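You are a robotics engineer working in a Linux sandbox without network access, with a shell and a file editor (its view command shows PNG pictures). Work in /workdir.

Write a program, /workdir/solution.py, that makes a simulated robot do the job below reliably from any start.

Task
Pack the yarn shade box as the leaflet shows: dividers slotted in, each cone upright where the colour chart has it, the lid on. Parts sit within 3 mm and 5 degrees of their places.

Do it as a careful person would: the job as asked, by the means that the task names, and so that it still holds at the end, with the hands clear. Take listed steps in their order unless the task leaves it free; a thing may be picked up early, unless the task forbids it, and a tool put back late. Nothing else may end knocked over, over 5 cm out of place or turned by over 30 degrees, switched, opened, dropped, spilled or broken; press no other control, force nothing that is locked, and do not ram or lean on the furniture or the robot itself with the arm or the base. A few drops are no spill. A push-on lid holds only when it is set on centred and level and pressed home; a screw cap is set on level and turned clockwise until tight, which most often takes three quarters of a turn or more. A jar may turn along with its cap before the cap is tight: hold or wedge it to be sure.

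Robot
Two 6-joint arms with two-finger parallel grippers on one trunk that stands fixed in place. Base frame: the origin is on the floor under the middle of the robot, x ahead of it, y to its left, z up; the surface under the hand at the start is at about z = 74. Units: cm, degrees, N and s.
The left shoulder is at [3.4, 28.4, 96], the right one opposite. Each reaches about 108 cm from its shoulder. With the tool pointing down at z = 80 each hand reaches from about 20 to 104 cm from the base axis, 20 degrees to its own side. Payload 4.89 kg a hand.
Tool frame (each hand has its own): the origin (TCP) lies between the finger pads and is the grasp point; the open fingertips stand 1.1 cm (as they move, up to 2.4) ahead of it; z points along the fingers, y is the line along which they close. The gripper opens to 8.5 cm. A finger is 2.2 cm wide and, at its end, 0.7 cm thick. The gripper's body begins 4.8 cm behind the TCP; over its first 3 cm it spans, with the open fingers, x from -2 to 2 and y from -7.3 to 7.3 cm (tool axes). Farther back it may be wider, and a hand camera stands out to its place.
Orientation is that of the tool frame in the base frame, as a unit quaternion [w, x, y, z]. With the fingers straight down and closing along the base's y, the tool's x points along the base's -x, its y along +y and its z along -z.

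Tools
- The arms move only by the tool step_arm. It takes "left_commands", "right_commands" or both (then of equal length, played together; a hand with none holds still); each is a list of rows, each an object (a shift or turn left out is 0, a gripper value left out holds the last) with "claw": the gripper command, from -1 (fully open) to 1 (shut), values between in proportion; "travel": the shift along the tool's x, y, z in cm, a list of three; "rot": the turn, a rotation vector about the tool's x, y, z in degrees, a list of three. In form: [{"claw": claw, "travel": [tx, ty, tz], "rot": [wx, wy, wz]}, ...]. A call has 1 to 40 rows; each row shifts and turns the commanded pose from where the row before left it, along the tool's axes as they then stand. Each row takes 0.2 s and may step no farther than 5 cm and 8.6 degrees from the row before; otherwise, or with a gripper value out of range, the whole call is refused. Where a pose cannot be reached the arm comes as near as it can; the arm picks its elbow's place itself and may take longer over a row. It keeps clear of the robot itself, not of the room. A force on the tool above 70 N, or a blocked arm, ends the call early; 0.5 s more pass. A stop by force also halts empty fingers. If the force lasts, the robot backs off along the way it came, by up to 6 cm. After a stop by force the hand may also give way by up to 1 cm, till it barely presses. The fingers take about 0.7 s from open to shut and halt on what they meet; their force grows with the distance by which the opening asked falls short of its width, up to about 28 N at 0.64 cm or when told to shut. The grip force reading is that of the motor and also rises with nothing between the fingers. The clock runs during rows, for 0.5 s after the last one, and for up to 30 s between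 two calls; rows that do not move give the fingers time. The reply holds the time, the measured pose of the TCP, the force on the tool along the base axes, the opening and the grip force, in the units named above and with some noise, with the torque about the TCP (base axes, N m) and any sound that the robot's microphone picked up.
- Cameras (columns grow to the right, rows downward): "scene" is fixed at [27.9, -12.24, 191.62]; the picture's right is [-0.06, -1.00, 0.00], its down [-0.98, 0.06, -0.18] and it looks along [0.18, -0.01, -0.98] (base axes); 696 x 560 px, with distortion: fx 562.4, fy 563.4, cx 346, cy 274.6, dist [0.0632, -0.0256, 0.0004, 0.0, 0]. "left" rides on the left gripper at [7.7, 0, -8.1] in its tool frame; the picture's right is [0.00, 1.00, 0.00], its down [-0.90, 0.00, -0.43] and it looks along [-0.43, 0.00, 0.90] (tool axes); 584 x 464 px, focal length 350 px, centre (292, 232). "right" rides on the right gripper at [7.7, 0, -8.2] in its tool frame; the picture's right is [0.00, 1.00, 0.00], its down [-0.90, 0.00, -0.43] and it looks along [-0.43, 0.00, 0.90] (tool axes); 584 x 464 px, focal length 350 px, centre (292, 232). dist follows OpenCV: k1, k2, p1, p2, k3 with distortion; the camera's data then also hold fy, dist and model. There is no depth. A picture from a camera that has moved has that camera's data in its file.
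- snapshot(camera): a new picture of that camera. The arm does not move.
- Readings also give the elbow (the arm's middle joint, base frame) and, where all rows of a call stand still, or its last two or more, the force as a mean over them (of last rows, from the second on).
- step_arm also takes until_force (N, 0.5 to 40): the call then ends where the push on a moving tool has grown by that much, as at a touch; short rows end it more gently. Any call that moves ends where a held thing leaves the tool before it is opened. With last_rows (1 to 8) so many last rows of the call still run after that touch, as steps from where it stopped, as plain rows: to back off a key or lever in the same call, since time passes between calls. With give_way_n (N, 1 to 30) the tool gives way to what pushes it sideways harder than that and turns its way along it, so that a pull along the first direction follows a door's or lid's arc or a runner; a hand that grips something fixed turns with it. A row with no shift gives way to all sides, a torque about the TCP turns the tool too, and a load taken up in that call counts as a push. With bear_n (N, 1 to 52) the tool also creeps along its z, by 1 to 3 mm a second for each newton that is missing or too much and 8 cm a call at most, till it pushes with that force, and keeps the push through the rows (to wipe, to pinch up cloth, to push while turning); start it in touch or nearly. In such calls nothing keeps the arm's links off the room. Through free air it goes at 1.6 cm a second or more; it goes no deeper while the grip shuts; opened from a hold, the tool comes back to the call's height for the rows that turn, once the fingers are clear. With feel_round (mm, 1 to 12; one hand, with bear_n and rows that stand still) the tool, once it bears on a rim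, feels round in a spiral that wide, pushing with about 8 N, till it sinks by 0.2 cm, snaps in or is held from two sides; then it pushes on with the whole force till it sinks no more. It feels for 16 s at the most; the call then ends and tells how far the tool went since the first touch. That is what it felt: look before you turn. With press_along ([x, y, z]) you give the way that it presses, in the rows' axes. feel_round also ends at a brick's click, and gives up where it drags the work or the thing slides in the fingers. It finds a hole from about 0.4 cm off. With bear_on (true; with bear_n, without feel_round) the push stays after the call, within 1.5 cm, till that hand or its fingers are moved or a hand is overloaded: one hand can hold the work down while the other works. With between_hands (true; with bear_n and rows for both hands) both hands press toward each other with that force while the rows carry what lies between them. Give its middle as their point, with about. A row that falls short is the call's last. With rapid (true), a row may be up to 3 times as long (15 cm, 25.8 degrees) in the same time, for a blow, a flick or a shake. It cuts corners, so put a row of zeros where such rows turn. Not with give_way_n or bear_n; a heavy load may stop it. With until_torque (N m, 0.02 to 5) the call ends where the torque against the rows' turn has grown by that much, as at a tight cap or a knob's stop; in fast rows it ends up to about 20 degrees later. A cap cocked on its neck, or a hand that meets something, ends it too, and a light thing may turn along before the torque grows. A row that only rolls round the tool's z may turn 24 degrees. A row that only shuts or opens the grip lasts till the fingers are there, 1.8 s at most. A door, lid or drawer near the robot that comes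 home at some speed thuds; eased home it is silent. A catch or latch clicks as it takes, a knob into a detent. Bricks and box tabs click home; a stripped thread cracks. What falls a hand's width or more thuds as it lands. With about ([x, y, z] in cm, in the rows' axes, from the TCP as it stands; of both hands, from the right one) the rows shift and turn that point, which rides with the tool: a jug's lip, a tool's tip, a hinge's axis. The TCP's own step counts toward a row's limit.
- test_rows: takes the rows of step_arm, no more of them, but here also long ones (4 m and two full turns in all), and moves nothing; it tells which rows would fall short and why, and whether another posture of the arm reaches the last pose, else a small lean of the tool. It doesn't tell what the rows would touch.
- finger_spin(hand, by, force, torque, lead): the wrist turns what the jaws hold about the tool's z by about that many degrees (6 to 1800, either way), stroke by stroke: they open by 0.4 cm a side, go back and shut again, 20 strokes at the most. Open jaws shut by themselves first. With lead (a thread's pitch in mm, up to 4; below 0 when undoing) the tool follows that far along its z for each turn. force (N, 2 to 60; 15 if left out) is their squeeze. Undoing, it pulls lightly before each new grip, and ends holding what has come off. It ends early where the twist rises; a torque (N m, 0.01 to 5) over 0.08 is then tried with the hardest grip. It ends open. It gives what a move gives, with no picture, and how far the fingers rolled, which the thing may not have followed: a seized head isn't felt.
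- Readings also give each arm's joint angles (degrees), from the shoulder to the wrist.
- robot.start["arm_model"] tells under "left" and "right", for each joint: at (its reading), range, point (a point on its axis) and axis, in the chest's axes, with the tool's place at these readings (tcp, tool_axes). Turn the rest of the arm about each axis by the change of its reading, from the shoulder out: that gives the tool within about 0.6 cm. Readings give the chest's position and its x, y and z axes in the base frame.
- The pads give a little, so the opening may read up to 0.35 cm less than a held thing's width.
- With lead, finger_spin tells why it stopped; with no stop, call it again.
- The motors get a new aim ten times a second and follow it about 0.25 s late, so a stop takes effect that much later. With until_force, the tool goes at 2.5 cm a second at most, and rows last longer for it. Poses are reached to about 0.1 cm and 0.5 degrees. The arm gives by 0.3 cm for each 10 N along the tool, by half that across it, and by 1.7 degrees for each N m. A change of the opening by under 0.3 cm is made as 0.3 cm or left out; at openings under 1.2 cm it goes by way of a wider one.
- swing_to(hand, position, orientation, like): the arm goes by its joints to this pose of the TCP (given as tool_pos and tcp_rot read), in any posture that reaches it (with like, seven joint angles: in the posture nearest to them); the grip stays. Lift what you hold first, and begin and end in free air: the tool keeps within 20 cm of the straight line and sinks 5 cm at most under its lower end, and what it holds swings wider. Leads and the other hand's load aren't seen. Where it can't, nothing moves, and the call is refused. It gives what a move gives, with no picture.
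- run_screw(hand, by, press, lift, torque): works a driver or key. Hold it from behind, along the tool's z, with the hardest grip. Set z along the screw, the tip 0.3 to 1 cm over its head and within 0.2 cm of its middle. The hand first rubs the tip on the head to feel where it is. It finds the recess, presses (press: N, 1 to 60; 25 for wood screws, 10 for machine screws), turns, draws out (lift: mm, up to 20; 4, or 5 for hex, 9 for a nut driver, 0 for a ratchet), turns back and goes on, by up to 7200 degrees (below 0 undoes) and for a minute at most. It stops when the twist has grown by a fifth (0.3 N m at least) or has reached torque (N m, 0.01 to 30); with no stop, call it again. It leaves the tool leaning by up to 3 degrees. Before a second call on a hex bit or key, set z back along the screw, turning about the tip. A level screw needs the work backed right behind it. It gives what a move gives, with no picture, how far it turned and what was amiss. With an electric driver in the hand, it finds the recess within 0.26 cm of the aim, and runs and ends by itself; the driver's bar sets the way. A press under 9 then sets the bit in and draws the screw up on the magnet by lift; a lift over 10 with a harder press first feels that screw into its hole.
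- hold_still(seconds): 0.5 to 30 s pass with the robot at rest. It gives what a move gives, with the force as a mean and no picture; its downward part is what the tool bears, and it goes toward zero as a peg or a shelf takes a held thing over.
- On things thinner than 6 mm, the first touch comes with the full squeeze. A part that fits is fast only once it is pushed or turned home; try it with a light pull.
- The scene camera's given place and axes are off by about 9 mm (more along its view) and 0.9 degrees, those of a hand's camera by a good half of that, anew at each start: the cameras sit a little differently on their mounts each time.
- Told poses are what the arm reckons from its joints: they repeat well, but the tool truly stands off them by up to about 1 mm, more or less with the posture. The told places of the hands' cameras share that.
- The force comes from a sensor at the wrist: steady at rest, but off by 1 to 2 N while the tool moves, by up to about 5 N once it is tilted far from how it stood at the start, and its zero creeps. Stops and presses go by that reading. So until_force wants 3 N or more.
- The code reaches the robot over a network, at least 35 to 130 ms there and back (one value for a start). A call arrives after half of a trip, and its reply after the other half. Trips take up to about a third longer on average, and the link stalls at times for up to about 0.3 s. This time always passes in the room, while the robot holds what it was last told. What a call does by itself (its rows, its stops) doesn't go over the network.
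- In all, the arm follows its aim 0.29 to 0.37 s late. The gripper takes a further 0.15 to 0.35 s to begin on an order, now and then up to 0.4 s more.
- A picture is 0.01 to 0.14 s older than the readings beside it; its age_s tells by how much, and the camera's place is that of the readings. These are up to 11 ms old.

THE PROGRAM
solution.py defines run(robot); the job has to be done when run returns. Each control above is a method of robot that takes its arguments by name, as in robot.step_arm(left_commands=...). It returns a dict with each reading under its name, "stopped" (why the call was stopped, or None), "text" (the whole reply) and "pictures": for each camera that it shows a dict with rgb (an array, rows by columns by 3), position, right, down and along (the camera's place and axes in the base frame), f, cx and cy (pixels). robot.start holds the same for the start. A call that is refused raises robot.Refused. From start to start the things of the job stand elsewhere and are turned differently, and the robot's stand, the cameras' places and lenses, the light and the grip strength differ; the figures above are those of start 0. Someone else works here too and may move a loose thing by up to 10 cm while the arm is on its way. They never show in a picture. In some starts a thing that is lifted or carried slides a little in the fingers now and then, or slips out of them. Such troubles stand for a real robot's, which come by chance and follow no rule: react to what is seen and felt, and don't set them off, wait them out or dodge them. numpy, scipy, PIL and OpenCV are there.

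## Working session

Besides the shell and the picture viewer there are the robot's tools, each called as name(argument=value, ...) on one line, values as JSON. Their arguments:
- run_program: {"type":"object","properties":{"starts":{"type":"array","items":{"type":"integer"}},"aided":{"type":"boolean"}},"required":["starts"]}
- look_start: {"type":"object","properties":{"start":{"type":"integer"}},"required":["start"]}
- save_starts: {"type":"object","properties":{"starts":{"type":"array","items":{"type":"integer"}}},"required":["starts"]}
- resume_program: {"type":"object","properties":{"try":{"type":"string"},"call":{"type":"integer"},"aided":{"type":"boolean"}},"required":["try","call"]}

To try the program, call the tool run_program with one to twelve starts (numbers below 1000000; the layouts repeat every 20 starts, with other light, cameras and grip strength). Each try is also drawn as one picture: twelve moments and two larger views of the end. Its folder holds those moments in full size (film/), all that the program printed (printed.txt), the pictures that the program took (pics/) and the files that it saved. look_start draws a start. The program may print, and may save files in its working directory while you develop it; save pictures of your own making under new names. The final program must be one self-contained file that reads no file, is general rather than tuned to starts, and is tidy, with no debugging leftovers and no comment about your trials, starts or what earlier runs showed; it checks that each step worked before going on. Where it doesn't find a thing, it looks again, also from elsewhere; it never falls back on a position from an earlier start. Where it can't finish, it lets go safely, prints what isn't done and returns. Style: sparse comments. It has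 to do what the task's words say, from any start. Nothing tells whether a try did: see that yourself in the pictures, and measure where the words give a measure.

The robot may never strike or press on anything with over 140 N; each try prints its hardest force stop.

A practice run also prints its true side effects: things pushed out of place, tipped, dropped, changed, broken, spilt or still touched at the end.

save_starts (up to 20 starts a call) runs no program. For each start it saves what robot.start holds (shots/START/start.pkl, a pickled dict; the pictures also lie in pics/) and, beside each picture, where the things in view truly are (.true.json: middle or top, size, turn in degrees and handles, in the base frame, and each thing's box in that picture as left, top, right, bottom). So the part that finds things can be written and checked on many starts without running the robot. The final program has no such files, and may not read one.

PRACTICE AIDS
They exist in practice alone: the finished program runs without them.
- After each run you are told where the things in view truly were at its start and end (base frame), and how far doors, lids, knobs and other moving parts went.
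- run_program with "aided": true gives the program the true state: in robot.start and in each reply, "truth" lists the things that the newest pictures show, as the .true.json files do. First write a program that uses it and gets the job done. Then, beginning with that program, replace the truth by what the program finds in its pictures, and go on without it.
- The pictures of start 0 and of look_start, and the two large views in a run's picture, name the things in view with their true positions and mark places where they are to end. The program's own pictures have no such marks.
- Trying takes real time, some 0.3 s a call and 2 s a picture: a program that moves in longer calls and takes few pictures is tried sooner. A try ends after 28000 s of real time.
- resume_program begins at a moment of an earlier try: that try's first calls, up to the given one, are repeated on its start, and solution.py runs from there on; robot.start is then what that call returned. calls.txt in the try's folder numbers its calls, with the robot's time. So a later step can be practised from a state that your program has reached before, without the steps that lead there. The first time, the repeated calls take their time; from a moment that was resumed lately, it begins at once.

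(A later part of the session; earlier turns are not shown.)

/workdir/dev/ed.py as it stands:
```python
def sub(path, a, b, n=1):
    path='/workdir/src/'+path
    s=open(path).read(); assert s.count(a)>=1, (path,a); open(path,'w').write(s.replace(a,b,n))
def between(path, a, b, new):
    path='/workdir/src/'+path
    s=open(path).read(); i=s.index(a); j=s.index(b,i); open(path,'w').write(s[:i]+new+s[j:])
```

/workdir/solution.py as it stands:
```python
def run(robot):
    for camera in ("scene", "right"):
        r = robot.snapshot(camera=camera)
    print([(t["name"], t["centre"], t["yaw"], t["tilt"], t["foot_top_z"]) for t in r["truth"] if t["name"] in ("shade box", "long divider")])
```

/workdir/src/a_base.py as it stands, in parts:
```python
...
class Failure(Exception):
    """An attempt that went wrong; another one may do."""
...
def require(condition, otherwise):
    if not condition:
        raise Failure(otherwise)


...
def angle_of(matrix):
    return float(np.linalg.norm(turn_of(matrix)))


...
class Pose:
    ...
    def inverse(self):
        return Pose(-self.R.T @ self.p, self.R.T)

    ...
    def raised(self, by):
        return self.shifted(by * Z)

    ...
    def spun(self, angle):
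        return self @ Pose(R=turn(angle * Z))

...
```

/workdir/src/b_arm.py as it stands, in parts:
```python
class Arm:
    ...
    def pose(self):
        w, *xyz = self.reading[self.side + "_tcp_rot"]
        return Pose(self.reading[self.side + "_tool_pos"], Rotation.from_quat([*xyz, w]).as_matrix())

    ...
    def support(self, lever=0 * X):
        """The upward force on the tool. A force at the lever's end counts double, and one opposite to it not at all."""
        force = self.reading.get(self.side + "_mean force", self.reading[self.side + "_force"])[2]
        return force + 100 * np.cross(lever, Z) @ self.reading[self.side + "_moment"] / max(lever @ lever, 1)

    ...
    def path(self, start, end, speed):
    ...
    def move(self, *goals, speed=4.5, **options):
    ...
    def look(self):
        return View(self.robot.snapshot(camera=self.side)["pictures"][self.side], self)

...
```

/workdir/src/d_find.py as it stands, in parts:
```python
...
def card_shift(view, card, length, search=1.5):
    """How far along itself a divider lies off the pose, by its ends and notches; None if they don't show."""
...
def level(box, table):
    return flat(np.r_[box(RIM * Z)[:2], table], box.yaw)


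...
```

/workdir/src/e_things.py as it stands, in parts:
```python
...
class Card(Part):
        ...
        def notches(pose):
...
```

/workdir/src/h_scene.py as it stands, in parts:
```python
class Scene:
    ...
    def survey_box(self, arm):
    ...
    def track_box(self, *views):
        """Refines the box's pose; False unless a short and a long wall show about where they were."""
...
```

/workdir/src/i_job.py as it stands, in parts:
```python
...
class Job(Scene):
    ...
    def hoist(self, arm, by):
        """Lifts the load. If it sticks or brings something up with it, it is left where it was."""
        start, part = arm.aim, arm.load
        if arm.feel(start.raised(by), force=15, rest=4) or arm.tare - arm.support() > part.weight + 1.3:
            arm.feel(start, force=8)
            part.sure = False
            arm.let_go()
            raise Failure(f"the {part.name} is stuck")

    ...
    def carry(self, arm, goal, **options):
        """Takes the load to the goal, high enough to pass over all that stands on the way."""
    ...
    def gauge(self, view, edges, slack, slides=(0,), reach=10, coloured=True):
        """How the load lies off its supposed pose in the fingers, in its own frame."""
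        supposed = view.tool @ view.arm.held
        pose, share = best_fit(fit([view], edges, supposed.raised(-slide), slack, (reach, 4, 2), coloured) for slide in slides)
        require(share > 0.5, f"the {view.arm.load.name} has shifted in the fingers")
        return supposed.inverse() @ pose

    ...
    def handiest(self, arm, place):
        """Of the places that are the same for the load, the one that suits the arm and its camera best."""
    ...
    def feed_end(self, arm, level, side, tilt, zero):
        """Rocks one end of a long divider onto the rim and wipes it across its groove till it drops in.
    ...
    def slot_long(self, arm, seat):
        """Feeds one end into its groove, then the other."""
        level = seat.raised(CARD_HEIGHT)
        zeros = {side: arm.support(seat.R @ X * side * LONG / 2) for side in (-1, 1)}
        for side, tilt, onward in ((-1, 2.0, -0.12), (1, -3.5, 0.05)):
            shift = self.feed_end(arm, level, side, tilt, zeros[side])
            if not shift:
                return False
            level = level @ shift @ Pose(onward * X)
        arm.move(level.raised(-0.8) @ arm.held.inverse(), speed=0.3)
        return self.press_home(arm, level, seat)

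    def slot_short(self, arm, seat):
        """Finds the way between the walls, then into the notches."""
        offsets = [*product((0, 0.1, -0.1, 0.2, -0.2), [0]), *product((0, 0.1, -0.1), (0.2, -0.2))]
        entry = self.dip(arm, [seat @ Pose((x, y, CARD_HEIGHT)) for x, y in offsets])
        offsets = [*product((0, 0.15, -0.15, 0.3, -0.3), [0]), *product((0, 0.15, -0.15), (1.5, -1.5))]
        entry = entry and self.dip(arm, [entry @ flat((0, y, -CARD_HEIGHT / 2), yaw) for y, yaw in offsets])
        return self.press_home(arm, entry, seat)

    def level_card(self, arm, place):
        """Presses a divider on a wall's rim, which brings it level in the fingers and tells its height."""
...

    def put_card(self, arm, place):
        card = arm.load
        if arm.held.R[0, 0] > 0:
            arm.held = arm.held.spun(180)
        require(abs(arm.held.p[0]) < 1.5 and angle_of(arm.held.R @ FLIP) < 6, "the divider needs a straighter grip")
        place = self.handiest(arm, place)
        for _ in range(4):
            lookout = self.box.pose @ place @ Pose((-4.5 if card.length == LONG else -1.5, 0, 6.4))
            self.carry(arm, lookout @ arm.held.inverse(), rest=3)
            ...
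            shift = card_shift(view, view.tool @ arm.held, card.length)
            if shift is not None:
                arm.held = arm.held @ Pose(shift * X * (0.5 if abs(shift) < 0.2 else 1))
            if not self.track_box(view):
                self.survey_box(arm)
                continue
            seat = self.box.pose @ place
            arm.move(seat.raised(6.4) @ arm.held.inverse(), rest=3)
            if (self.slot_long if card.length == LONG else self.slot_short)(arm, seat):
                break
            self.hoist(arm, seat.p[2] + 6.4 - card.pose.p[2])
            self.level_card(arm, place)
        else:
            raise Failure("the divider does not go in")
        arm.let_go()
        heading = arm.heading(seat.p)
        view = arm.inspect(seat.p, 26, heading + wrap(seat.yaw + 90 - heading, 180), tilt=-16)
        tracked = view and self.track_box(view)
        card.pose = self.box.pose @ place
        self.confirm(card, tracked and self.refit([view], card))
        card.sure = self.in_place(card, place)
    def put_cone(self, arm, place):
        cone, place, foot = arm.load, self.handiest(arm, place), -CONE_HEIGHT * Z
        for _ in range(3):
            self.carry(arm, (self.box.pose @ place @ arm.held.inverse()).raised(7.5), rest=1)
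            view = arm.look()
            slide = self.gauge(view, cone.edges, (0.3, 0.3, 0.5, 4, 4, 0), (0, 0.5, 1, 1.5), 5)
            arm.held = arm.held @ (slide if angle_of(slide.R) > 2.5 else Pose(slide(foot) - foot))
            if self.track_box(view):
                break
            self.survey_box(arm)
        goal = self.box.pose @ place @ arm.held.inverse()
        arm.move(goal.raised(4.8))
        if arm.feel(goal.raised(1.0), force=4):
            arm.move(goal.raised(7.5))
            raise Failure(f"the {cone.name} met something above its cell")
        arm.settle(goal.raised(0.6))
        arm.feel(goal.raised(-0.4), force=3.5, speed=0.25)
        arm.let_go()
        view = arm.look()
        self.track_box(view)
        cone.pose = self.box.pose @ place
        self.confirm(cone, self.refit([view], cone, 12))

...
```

```bash
cd /workdir; python3 - <<'E'
import sys; sys.path.insert(0,'dev')
from ed import *
sub('i_job.py',"part.weight + 1.3:","part.weight + 1.7:")
sub('i_job.py','''        level = seat.raised(CARD_HEIGHT)
        zeros = {side: arm.support(seat.R @ X * side * LONG / 2) for side in (-1, 1)}
        for side, tilt, onward in ((-1, 2.0, -0.12), (1, -3.5, 0.05)):
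            shift = self.feed_end(arm, level, side, tilt, zeros[side])
''','''        level, readings = seat.raised(CARD_HEIGHT), []
        for height in (2.8, 2.4, 2.0):
            arm.move(level.raised(height) @ arm.held.inverse(), rest=3)
            readings.append([arm.support(seat.R @ X * side * LONG / 2) for side in (-1, 1)])
        for side, tilt, onward, zero in zip((-1, 1), (2.0, -3.5), (-0.12, 0.05), np.mean(readings, axis=0)):
            shift = self.feed_end(arm, level, side, tilt, zero)
''')
sub('i_job.py','''        """Finds the way between the walls, then into the notches."""
''','''        """Finds the way between the walls, then into the notches."""
        arm.move(seat.raised(6.4) @ arm.held.inverse())
''')
between('i_job.py',"    def put_card(self","            if (self.slot_long if",'''    def sight_box(self, arm, station):
        """Carries the load to a station in the box's frame, and returns a picture in which the box was measured."""
        for _ in range(3):
            self.carry(arm, self.box.pose @ station @ arm.held.inverse(), rest=3)
            view = arm.look()
            if self.track_box(view):
                return view
            self.survey_box(arm)
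        raise Failure("the box does not show from above its place")

    def put_card(self, arm, place):
        card = arm.load
        if arm.held.R[0, 0] > 0:
            arm.held = arm.held.spun(180)
        require(abs(arm.held.p[0]) < 1.5 and angle_of(arm.held.R @ FLIP) < 6, "the divider needs a straighter grip")
        place = self.handiest(arm, place)
        station = place @ Pose((-4.5 if card.length == LONG else -1.5, 0, 6.4))
        for go in range(4):
            if go:
                self.sight_box(arm, station)
                self.level_card(arm, place)
            view = self.sight_box(arm, station)
            seat, arm.tare = self.box.pose @ place, arm.support() + card.weight
            arm.held = arm.held @ self.gauge(view, held_edge, (0, 1, 0, 0, 0, 5), coloured=False)
            shift = card_shift(view, view.tool @ arm.held, card.length) or 0.0
            arm.held = arm.held @ Pose(shift * X * (0.5 if abs(shift) < 0.2 else 1))
''')
sub('i_job.py','''card.pose.p[2])
            self.level_card(arm, place)
''','''card.pose.p[2])
''')
between('i_job.py','''        for _ in range(3):
            self.carry(arm, (self.box.pose @ place @ arm.held.inverse()).raised(7.5)''',"        goal = self.box.pose @ place @ arm.held.inverse()\n        arm.move(goal.raised(4.8))",'''        view = self.sight_box(arm, place.raised(7.5))
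        slide = self.gauge(view, cone.edges, (0.3, 0.3, 0.5, 4, 4, 0), (0, 0.5, 1, 1.5), 5)
        arm.held = arm.held @ (slide if angle_of(slide.R) > 2.5 else Pose(slide(foot) - foot))
''')
E
grep -n "def put_card" -A34 src/i_job.py; awk 'length>120 {print FILENAME": "FNR": "$0}' src/[a-y]*.py
```

```text
285:    def put_card(self, arm, place):
286-        card = arm.load
287-        if arm.held.R[0, 0] > 0:
288-            arm.held = arm.held.spun(180)
289-        require(abs(arm.held.p[0]) < 1.5 and angle_of(arm.held.R @ FLIP) < 6, "the divider needs a straighter grip")
290-        place = self.handiest(arm, place)
291-        station = place @ Pose((-4.5 if card.length == LONG else -1.5, 0, 6.4))
292-        for go in range(4):
293-            if go:
294-                self.sight_box(arm, station)
295-                self.level_card(arm, place)
296-            view = self.sight_box(arm, station)
297-            seat, arm.tare = self.box.pose @ place, arm.support() + card.weight
298-            arm.held = arm.held @ self.gauge(view, held_edge, (0, 1, 0, 0, 0, 5), coloured=False)
299-            shift = card_shift(view, view.tool @ arm.held, card.length) or 0.0
300-            arm.held = arm.held @ Pose(shift * X * (0.5 if abs(shift) < 0.2 else 1))
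301-            if (self.slot_long if card.length == LONG else self.slot_short)(arm, seat):
302-                break
303-            self.hoist(arm, seat.p[2] + 6.4 - card.pose.p[2])
304-        else:
305-            raise Failure("the divider does not go in")
306-        arm.let_go()
307-        heading = arm.heading(seat.p)
308-        view = arm.inspect(seat.p, 26, heading + wrap(seat.yaw + 90 - heading, 180), tilt=-16)
309-        tracked = view and self.track_box(view)
310-        card.pose = self.box.pose @ place
311-        self.confirm(card, tracked and self.refit([view], card))
312-        card.sure = self.in_place(card, place)
313-
314-    def put_cone(self, arm, place):
315-        cone, place, foot = arm.load, self.handiest(arm, place), -CONE_HEIGHT * Z
316-        view = self.sight_box(arm, place.raised(7.5))
317-        slide = self.gauge(view, cone.edges, (0.3, 0.3, 0.5, 4, 4, 0), (0, 0.5, 1, 1.5), 5)
318-        arm.held = arm.held @ (slide if angle_of(slide.R) > 2.5 else Pose(slide(foot) - foot))
319-        goal = self.box.pose @ place @ arm.held.inverse()
src/d_find.py: 156:     old, new = (np.uint8(np.minimum(100 * v.grey / cv2.GaussianBlur(v.grey + 5, (0, 0), 12), 255)) for v in (before, view))
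src/e_things.py: 91:     return [grip_at(Pose((lowest + 1.1 * np.sin(np.radians(abs(tilt)))) * Z, tool_axes(yaw, tilt)), width, abs(tilt) / 20)
src/e_things.py: 189:     grips += [grip_at(Pose(z * Z, tool_axes(spin, tilt)).backed(-past), width, cost - 3 * past + abs(abs(tilt) - 90) / 15)
src/h_scene.py: 163:             guesses = search(views, part, others, spot, 16, views[0].arm.table, self.rng) if attempt else [(1, part.pose)]
src/i_job.py: 122:         pose, share = best_fit(fit([view], edges, supposed.raised(-slide), slack, (reach, 4, 2), coloured) for slide in slides)
src/i_job.py: 158:             if clearance(tool.raised(0.8), slabs, cloud) > 0.5 and arm.reaches(tool, tool.raised(10), hover_for(arm, tool)):
```

```bash
cd /workdir && ls && cat build.sh && wc -l src/*.py && awk 'length>120{print FILENAME": "FNR}' src/*.py
```

```text
build.sh
dev
old
pics
runs
shots
solution.py
src
src_draft
start0
#!/bin/bash
cd /workdir
if [ "$1" = final ]; then cat src/[a-y]_*.py > solution.py; else cat src/[a-z]_*.py > solution.py; [ -n "$1" ] && echo "INJECT.update($1)" >> solution.py; fi
python3 -c "import ast;ast.parse(open('solution.py').read())"
  152 src/a_base.py
  189 src/b_arm.py
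  171 src/c_view.py
  231 src/d_find.py
  230 src/e_things.py
   97 src/f_search.py
   82 src/g_grip.py
  214 src/h_scene.py
  445 src/i_job.py
  172 src/z_debug.py
 1983 total
src/d_find.py: 156
src/e_things.py: 91
src/e_things.py: 189
src/h_scene.py: 163
src/i_job.py: 122
src/i_job.py: 158
src/z_debug.py: 26
src/z_debug.py: 42
src/z_debug.py: 66
src/z_debug.py: 69
src/z_debug.py: 77
src/z_debug.py: 101
src/z_debug.py: 115
src/z_debug.py: 119
src/z_debug.py: 125
src/z_debug.py: 134
src/z_debug.py: 135
src/z_debug.py: 162
```

```bash
cd /workdir && cat src/a_base.py src/b_arm.py src/c_view.py
```

```text
"""Pack the yarn shade box: long dividers, short dividers, the cones row by row, the lid."""
from collections import namedtuple
from copy import copy
from itertools import product

import cv2
import numpy as np
from scipy.ndimage import gaussian_filter1d, minimum_filter1d
from scipy.optimize import least_squares, linear_sum_assignment
from scipy.spatial import Delaunay, cKDTree
from scipy.spatial.transform import Rotation

# Sizes in cm. Heights are above the table. The box's label is on its -y wall.
TABLE = 74.0
FLOOR, RIM = 0.8, 4.4
OUTER, INNER, BASE, LID = (11.95, 9.1), (11.25, 8.4), (12.55, 9.7), (12.4, 9.55)
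PITCH = 5.7
LONG, SHORT, CARD_HEIGHT, CARD = 23.2, 16.6, 3.6, 0.3
RACK_TOP = 4.2
CONE_HEIGHT, SHOULDER, HEM = 6.0, 5.22, 0.55
CORE_R, SHOULDER_R, HEM_R, FOOT_R = 0.9, 1.41, 2.03, 1.7
LID_HEIGHT, KNOB_TOP, KNOB_R = 6.55, 8.95, 1.3
OPEN = 8.5

# The chart's shades in order, as the logarithm of the yarn's RGB over that of the cone's core.
NAMES = "red orange yellow green teal blue purple pink brown grey black white".split()
SHADES = np.array([[-0.19, -1.09, -0.80], [0.06, -0.44, -0.94], [0.05, 0.03, -0.93], [-0.96, -0.22, -0.69],
                   [-1.30, -0.20, 0.10], [-1.19, -0.76, 0.14], [-0.62, -0.92, 0.04], [0.08, -0.18, 0.25],
                   [-0.67, -0.85, -0.84], [-0.40, -0.25, 0.04], [-1.24, -1.10, -0.83], [0.10, 0.23, 0.47]])
# The yarns' flanks, the card and the cores, as RGB over that of the box's rim.
PAINTS = np.array([[0.56, 0.12, 0.13], [0.76, 0.37, 0.10], [0.76, 0.66, 0.09], [0.20, 0.50, 0.19],
                   [0.10, 0.54, 0.62], [0.14, 0.26, 0.64], [0.34, 0.18, 0.55], [0.80, 0.52, 0.69],
                   [0.35, 0.23, 0.16], [0.45, 0.49, 0.56], [0.13, 0.14, 0.155], [0.86, 0.91, 0.97],
                   [1.00, 1.00, 1.00], [0.89, 0.79, 0.64]])
CREAM, TAN, NAVY, BENCH = range(12, 16)

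X, Y, Z = np.eye(3)
FLIP = np.diag([-1.0, 1.0, -1.0])
CAMERA_PLACE = np.array([7.7, 0.0, -8.2])
CAMERA_AXES = np.array([[0, -0.9028, -0.43], [1, 0, 0], [0, -0.43, 0.9028]])


class Failure(Exception):
    """An attempt that went wrong; another one may do."""


class Unfinished(Exception):
    """A step that is given up."""


def require(condition, otherwise):
    if not condition:
        raise Failure(otherwise)


def wrap(angle, period=360.0):
    return (angle + period / 2) % period - period / 2


def unit(v):
    return v / np.maximum(np.linalg.norm(v, axis=-1, keepdims=True), 1e-9)


def turn(vector):
    return Rotation.from_rotvec(np.radians(vector)).as_matrix()


def turn_of(matrix):
    return np.degrees(Rotation.from_matrix(matrix).as_rotvec())


def angle_of(matrix):
    return float(np.linalg.norm(turn_of(matrix)))


def bearing(v):
    return float(np.degrees(np.arctan2(v[1], v[0])))


class Pose:
    def __init__(self, p=(0, 0, 0), R=None):
        self.p = np.array(p, float)
        self.R = np.eye(3) if R is None else np.array(R, float)

    def __matmul__(self, other):
        return Pose(self(other.p), self.R @ other.R)

    def __call__(self, points):
        return np.asarray(points) @ self.R.T + self.p

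    def inverse(self):
        return Pose(-self.R.T @ self.p, self.R.T)

    def shifted(self, by):
        return Pose(self.p + by, self.R)

    def raised(self, by):
        return self.shifted(by * Z)

    def at_height(self, z):
        return self.raised(z - self.p[2])

    def backed(self, by):
        return self @ Pose(-by * Z)

    def spun(self, angle):
        return self @ Pose(R=turn(angle * Z))

    def nudged(self, step):
        """Shifted by step[:3] and turned by step[3:] in its own axes."""
        return self @ Pose(step[:3], turn(step[3:]))

    @property
    def yaw(self):
        return bearing(self.R[:, 0])

    @property
    def lean(self):
        """How far a tool's fingers point away from straight down."""
        return float(np.degrees(np.arccos(np.clip(-self.R[2, 2], -1, 1))))


def flat(p, yaw):
    return Pose(p, turn(yaw * Z))


def about(point, vector):
    return Pose(point - turn(vector) @ point, turn(vector))


def like(pose, yaw):
    """Of the two half-turn twins of a pose, the one nearer to that yaw."""
    return pose if abs(wrap(pose.yaw - yaw)) < 90 else pose.spun(180)


def tool_axes(yaw, tilt=0.0, roll=0.0):
    """Fingers down, then leaning. The camera's side goes down when tilt is negative."""
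    return turn(yaw * Z) @ turn([roll, tilt, 0]) @ FLIP


def tool_angles(R):
    *_, z, w = Rotation.from_matrix(R @ FLIP).as_quat()
    yaw = 2 * bearing([w, z])
    roll, tilt, _ = turn_of(turn(-yaw * Z) @ R @ FLIP)
    return np.array([wrap(yaw), tilt, roll])


def fingertip(opening):
    """How far the fingertips stand ahead of the TCP."""
    return 1.1 + 5.7 * (np.sqrt(1 - (opening / 11.4 - 0.103) ** 2) - 0.767)


class Arm:
    """One arm with its gripper and its camera."""

    def __init__(self, robot, side):
        self.robot, self.side = robot, side
        self.sign = 1 if side == "left" else -1
        self.reading = robot.start
        model = robot.start["arm_model"][side]
        used = [i for i, axis in enumerate(model["axis"]) if np.any(axis)]
        chest = np.array(robot.start["chest position"])
        self.points = np.array(model["point"])[used] + chest
        self.axes = unit(np.array(model["axis"])[used])
        self.home = np.array(model["at"])[used]
        self.ranges = np.array(model["range"])[used]
        self.home_pose = Pose(model["tcp"] + chest, np.array(model["tool_axes"]).T)
        self.aim = self.pose
        self.mount, self.table, self.palette = np.zeros(6), TABLE, None
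        self.load = self.held = self.grasp_view = self.tare = None

    @property
    def pose(self):
        w, *xyz = self.reading[self.side + "_tcp_rot"]
        return Pose(self.reading[self.side + "_tool_pos"], Rotation.from_quat([*xyz, w]).as_matrix())

    @property
    def opening(self):
        return self.reading[self.side + "_grip_width"]

    def support(self, lever=0 * X):
        """The upward force on the tool. A force at the lever's end counts double, and one opposite to it not at all."""
        force = self.reading.get(self.side + "_mean force", self.reading[self.side + "_force"])[2]
        return force + 100 * np.cross(lever, Z) @ self.reading[self.side + "_moment"] / max(lever @ lever, 1)

    def heading(self, p):
        """The direction of the arm's plane when its tool is at p."""
        d = p[:2] - self.points[0, :2]
        return bearing(d) + self.sign * np.degrees(np.arcsin(min(13.0 / np.linalg.norm(d), 1)))

    def angles(self, pose):
        yaw, tilt, roll = tool_angles(pose.R)
        heading = self.heading(pose.p)
        return np.array([heading + wrap(yaw - heading), tilt, roll])

    def twist(self, pose):
        """How far the hand is turned from its easiest yaw."""
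        return abs(self.angles(pose)[0] - self.heading(pose.p))

    def forward(self, joints):
        frame, points, axes = Pose(), [], []
        for point, axis, angle in zip(self.points, self.axes, joints - self.home):
            points.append(frame(point))
            axes.append(frame.R @ axis)
            R = turn(axis * angle)
            frame = frame @ Pose(point - R @ point, R)
        return frame @ self.home_pose, np.array(points), np.array(axes)

    def solve(self, pose):
        """Joint angles for a pose, or None."""
        joints = self.home.copy()
        pan = self.heading(pose.p) - self.heading(self.home_pose.p)
        joints[0] += pan * self.axes[0, 2]
        joints[5] += (self.angles(pose)[0] - self.angles(self.home_pose)[0] - pan) * self.axes[5, 2]
        for _ in range(30):
            now, points, axes = self.forward(joints)
            error = np.r_[pose.p - now.p, 20 * np.radians(turn_of(pose.R @ now.R.T))]
            if np.linalg.norm(error) < 0.05:
                return joints
            J = np.c_[np.cross(axes, now.p - points), 20 * axes].T
            step = np.degrees(np.linalg.solve(J.T @ J + np.eye(6), J.T @ error))
            joints += step * min(1, 25 / np.abs(step).max())
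        return None

    def reaches(self, *poses):
        for pose in poses:
            joints = self.solve(pose)
            if joints is None or not 22 < joints[2] < 156 or abs(joints[4] - 90) > 65:
                return False
            if np.any(joints < self.ranges[:, 0] + 6) or np.any(joints > self.ranges[:, 1] - 6):
                return False
        return True

    def send(self, rows, **options):
        """Plays the rows; True if a guarded move ended at a touch."""
        try:
            self.reading = self.robot.step_arm(**{self.side + "_commands": rows}, **options)
        except self.robot.Refused as refusal:
            self.aim = self.pose
            raise Failure(f"a move was refused: {refusal}")
        stopped, short = self.reading["stopped"], f"{self.side} hand out of reach" in self.reading["text"]
        miss = self.aim.inverse() @ self.pose
        if stopped or short or np.linalg.norm(miss.p) > 0.5 or angle_of(miss.R) > 1.5:
            self.aim = self.pose
        if self.load:
            part = self.load
            part.pose = self.pose @ self.held
            if self.opening < 0.12:
                self.load, part.sure = None, False
                raise Failure(f"the {part.name} slipped out")
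        require(not short, "a pose was out of reach")
        require(not stopped or "until_force" in options, "the arm was stopped")
        return bool(stopped)

    def path(self, start, end, speed):
        a, b = self.angles(start), self.angles(end)
        length = max(np.linalg.norm(end.p - start.p) / speed, np.linalg.norm(b - a) / 7.5, 1e-3)
        steps = np.ones(int(np.ceil(length)))
        if speed > 1 and len(steps) > 1:
            steps = np.r_[0.3, 0.7, steps[1:], 0.6, 0.2]
        return [Pose(start.p + t * (end.p - start.p), tool_axes(*(a + t * (b - a))))
                for t in np.cumsum(steps) / steps.sum()]

    def follow(self, poses, opening=None, rest=0, **options):
        poses = poses + poses[-1:] * rest
        for first in range(0, len(poses), 40):
            rows = []
            for pose in poses[first:first + 40]:
                step = self.aim.inverse() @ pose
                rows.append({"travel": step.p.tolist(), "rot": turn_of(step.R).tolist()})
                self.aim = pose
            if opening is not None:
                rows[0]["claw"] = 1 - 2 * opening / OPEN
            if self.send(rows, **options):
                return True
        return False

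    def move(self, *goals, speed=4.5, **options):
        poses = [self.aim]
        for goal in goals:
            poses += self.path(poses[-1], goal, speed)
        touched = self.follow(poses[1:], **options)
        # The commanded pose is never told, so its estimate is drawn toward the measured one.
        miss = self.aim.inverse() @ self.pose
        self.aim = self.aim.nudged(np.r_[miss.p, turn_of(miss.R)] / 2)
        return touched

    def feel(self, goal, force=5.0, speed=1.0, **options):
        """A slow move that ends at a touch, and tells whether it did."""
        return self.move(goal, speed=speed, until_force=force, **options)

    def settle(self, goal):
        """Trims the pose as finely as the arm's own steps allow."""
        for _ in range(3):
            self.move(goal, speed=1.0, rest=2)
            if np.abs(self.pose.p - goal.p)[:2].max() < 0.06 and angle_of(self.pose.R.T @ goal.R) < 0.45:
                return

    def grip(self, opening):
        self.send([{"claw": 1 - 2 * opening / OPEN}, {}])
        return self.opening

    def let_go(self, by=1.2, distance=8.0):
        """Opens a little and backs off along the fingers."""
        self.load = None
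        self.grip(min(max(self.opening + by, 1.6), OPEN))
        self.move(self.aim.backed(distance), speed=2.5, rest=1)

    def look(self):
        return View(self.robot.snapshot(camera=self.side)["pictures"][self.side], self)

    def vantage(self, target, distance, yaw, tilt):
        """A reachable pose that puts the target just above the middle of the picture."""
        for lean in np.arange(tilt, -35, -6.0):
            R = tool_axes(yaw, lean)
            pose = Pose(target - R @ (CAMERA_PLACE + distance * np.array([-0.28, 0, 0.96])), R)
            if self.reaches(pose):
                return pose
        return None

    def travel(self, goal, height=0.0, **options):
        """Goes up, across and down, with the TCP at least that high on the way across."""
        goals = [self.aim.at_height(height)] if self.aim.p[2] < height - 0.5 else []
        if goal.p[2] < height - 0.5:
            goals.append(goal.at_height(height))
        self.move(*goals, goal, **options)

    def inspect(self, target, distance, yaw=None, tilt=16.0):
        """A picture of the target, or None if the arm cannot get there."""
        pose = self.vantage(target, distance, self.heading(target) if yaw is None else yaw, tilt)
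        if pose is None:
            return None
        self.travel(pose, min(pose.p[2], self.table + 20), opening=None if self.load else OPEN, rest=1)
        return self.look()

    def park(self):
        p = self.points[0] * [1, 1, 0] + [36, 12 * self.sign, self.table + 31]
        if np.linalg.norm(self.aim.p - p) > 1:
            self.travel(Pose(p, tool_axes(self.heading(p))), self.table + 20)


class View:
    """A picture of a hand camera, with the geometry to measure in it."""

    def __init__(self, picture, arm):
        self.arm, self.opening = arm, arm.opening
        axes = np.array([picture[k] for k in ("right", "down", "along")]).T
        self.tool = Pose(arm.pose.p, axes @ CAMERA_AXES.T)
        self.told = Pose(self.tool(CAMERA_PLACE), axes)
        self.rgb = cv2.GaussianBlur(np.asarray(picture["rgb"], np.float32), (0, 0), 0.7)
        self.grey = self.rgb @ np.float32([0.55, 0.3, 0.15])
        self.f, self.centre = picture["f"], np.array([picture["cx"], picture["cy"]]) - 0.5
        self.camera = self.told.nudged(arm.mount)
        self.clear = np.zeros(self.grey.shape, np.uint8)
        self.clear[4:-4, 4:-4] = 1
        self.hide_fingers()

    def hide_fingers(self):
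        tip, gap = fingertip(self.opening), self.opening / 2
        grow = 0.1 if self.arm.mount.any() else 0.5
        for side in (-1, 1):
            for sections in (((1.1, gap, gap + 0.7, tip), (1.1, gap, gap + 0.8, tip - 3.8)),
                             ((0.8, gap + 0.5, gap + 1.3, tip - 0.8), (1.5, gap, gap + 2.0, tip - 4.2)),
                             ((1.5, gap + 0.2, gap + 1.8, tip - 4.0), (1.9, gap + 0.2, gap + 5.5, tip - 6.3))):
                corners = [(s * (x + grow), side * y, z + grow) for x, near, far, z in sections
                           for s in (-1, 1) for y in (near - grow, far + grow)]
                self.hide(self.tool(corners))
        self.hide(self.tool(list(product((0, 1.8 + grow), (-4, 4), (-6, grow - 4.8)))))

    def hide(self, corners):
        pixels = np.clip(self.project(corners), -3000, 3000).astype(np.int32)
        cv2.fillConvexPoly(self.clear, cv2.convexHull(pixels), 0)

    def without(self, things):
        """A copy in which these things count as hidden."""
        view = copy(self)
        view.clear = self.clear.copy()
        for thing in things:
            for piece in thing.pieces:
                view.hide(thing.pose(piece.corners))
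        return view

    def project(self, points):
        q = (np.asarray(points) - self.camera.p) @ self.camera.R
        return q[..., :2] / np.maximum(q[..., 2:], 0.01) * self.f + self.centre

    def ray(self, pixels):
        q = (np.asarray(pixels) - self.centre) / self.f
        return np.concatenate([q, np.ones_like(q[..., :1])], -1) @ self.camera.R.T

    def on_plane(self, pixels, z):
        ray = self.ray(pixels)
        return self.camera.p + ray * ((z - self.camera.p[2]) / np.minimum(ray[..., 2:], -1e-3))

    def sample(self, image, pixels):
        shape = pixels.shape[:-1]
        grid = np.clip(pixels, -9, 9999).astype(np.float32).reshape(-1, shape[-1], 2)
        return cv2.remap(image, grid, None, cv2.INTER_LINEAR).reshape(shape + image.shape[2:])

    def colours(self, points):
        """The colours at the points, and which of them can be seen."""
        pixels = self.project(points)
        return self.sample(self.rgb, pixels), self.sample(self.clear, pixels) > 0

    def edges(self, points, along, toward, reach, coloured=False):
        """Seeks each model edge within reach pixels; the bright side lies in the toward direction."""
        pixels = self.project(points)
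        tangent = unit(self.project(points + 0.05 * along) - pixels)
        normal = tangent[:, ::-1] * [1, -1]
        normal *= np.sign(((self.project(points + 0.05 * toward) - pixels) * normal).sum(1))[:, None]
        offsets = np.arange(-reach - 1.5, reach + 1.6, 0.5)
        line = pixels[:, None] + offsets[:, None] * normal[:, None]
        image = self.rgb if coloured else self.grey
        profile = sum(self.sample(image, line + k * tangent[:, None]) for k in (-1.5, 0, 1.5)) / 3
        slope = profile[:, 4:] - profile[:, :-4]
        if coloured:
            slope = np.linalg.norm(slope, axis=2)
        offsets, rows = offsets[2:-2], np.arange(len(points))
        peaks = (slope[:, 1:-1] >= slope[:, :-2]) & (slope[:, 1:-1] >= slope[:, 2:])
        best = (slope[:, 1:-1] * peaks * (1 - 0.5 * np.abs(offsets[1:-1]) / reach)).argmax(1)
        a, b, c = (slope[rows, best + k] for k in range(3))
        shift = offsets[best + 1] + np.clip(0.25 * (a - c) / np.minimum(a - 2 * b + c, -1e-6), -0.3, 0.3)
        found = pixels + shift[:, None] * normal
        visible = (self.sample(self.clear, pixels) > 0) & (self.sample(self.clear, found) > 0)
        return found, normal, visible, visible & peaks[rows, best] & (b > 7)


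def segments(*lines, spacing=0.45):
    """Edge points from (start, end, toward the bright side)."""
    parts = []
    for start, end, toward in lines:
        start, end = np.array(start, float), np.array(end, float)
        points = np.linspace(start, end, max(2, int(np.linalg.norm(end - start) / spacing) + 1))
        parts.append([points, np.tile(unit(end - start), (len(points), 1)), np.tile(toward, (len(points), 1))])
    return np.concatenate(parts, axis=1)


def rectangle(half, z, inward=1, margin=0.5):
    a, b = half
    return segments(*[((margin - a, s * b, z), (a - margin, s * b, z), -s * inward * Y) for s in (-1, 1)],
                    *[((s * a, margin - b, z), (s * a, b - margin, z), -s * inward * X) for s in (-1, 1)])


def circle(radius, z, count=32):
    angle = np.arange(count) * 2 * np.pi / count
    out = np.c_[np.cos(angle), np.sin(angle), 0 * angle]
    return np.array([radius * out + z * Z, np.cross(Z, out), -out])


def placed(model, pose):
    return pose(model[0]), model[1] @ pose.R.T, model[2] @ pose.R.T


def tamed(errors, scale):
    """Residuals whose squares follow Cauchy's loss."""
    return np.copysign(scale * np.sqrt(np.log1p((errors / scale) ** 2)), errors)


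def fit(views, model, pose, slack, reaches=(6, 3, 2), coloured=False):
    """Fits a model's edges to the views; slack is how far each of the pose's six values may go.

    The model may be a function of view and pose. Returns the pose and the share of visible edge that agrees.
    """
    slack = np.array(slack, float)
    free, x = slack > 0, np.zeros(6)

    def errors(values):
        x[free] = values
        now = pose.nudged(x)
        return np.concatenate([((view.project(now(edges[0])) - found) * normal).sum(1)[good]
                               for view, edges, (found, normal, _, good) in zip(views, models, seen)])

    for reach in reaches:
        models = [model(view, pose.nudged(x)) if callable(model) else model for view in views]
        seen = [view.edges(*placed(edges, pose.nudged(x)), reach, coloured) for view, edges in zip(views, models)]
        if sum(s[3].sum() for s in seen) < 8:
            return pose, 0.0
        stiffness = 0.1 * np.sqrt(sum(s[3].sum() for s in seen)) / slack[free]
        solved = least_squares(lambda v: np.r_[tamed(errors(v), reach / 4), stiffness * v], x[free],
                               x_scale=1.0, max_nfev=15, ftol=1e-4)
        agreeing = (np.abs(errors(solved.x)) < 1.0).sum()
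    return pose.nudged(x), agreeing / sum(s[2].sum() for s in seen)


def best_fit(fits):
    return max(fits, key=lambda found: found[1])


def plan_view(view, centre, radius, z, cell, yaw=0.0):
    """Points of a square grid on a level plane: columns along the yaw's x, rows along its y."""
    ticks = np.arange(-radius, radius + cell / 2, cell)
    R = turn(yaw * Z)
    points = np.r_[centre[:2], z] + ticks[None, :, None] * R[:, 0] + ticks[:, None, None] * R[:, 1]
    return points, view.project(points)


def offset(image, rows, columns):
    return np.roll(image, (-int(round(rows)), -int(round(columns))), (0, 1))


def ridges(grey, clear, gap):
    """How clearly each cell lies on a bright strip that runs along the rows, and where that is known."""
    light = cv2.blur(np.log(grey + 12), (3, 1))
    known = clear * offset(clear, gap, 0) * offset(clear, -gap, 0)
    rise = light - np.maximum(offset(light, gap, 0), offset(light, -gap, 0))
    return np.clip(rise / 0.15, 0, 1) * known, known


def run_mean(image, length):
    return cv2.blur(image, (int(length) | 1, 1), borderType=cv2.BORDER_CONSTANT)
```

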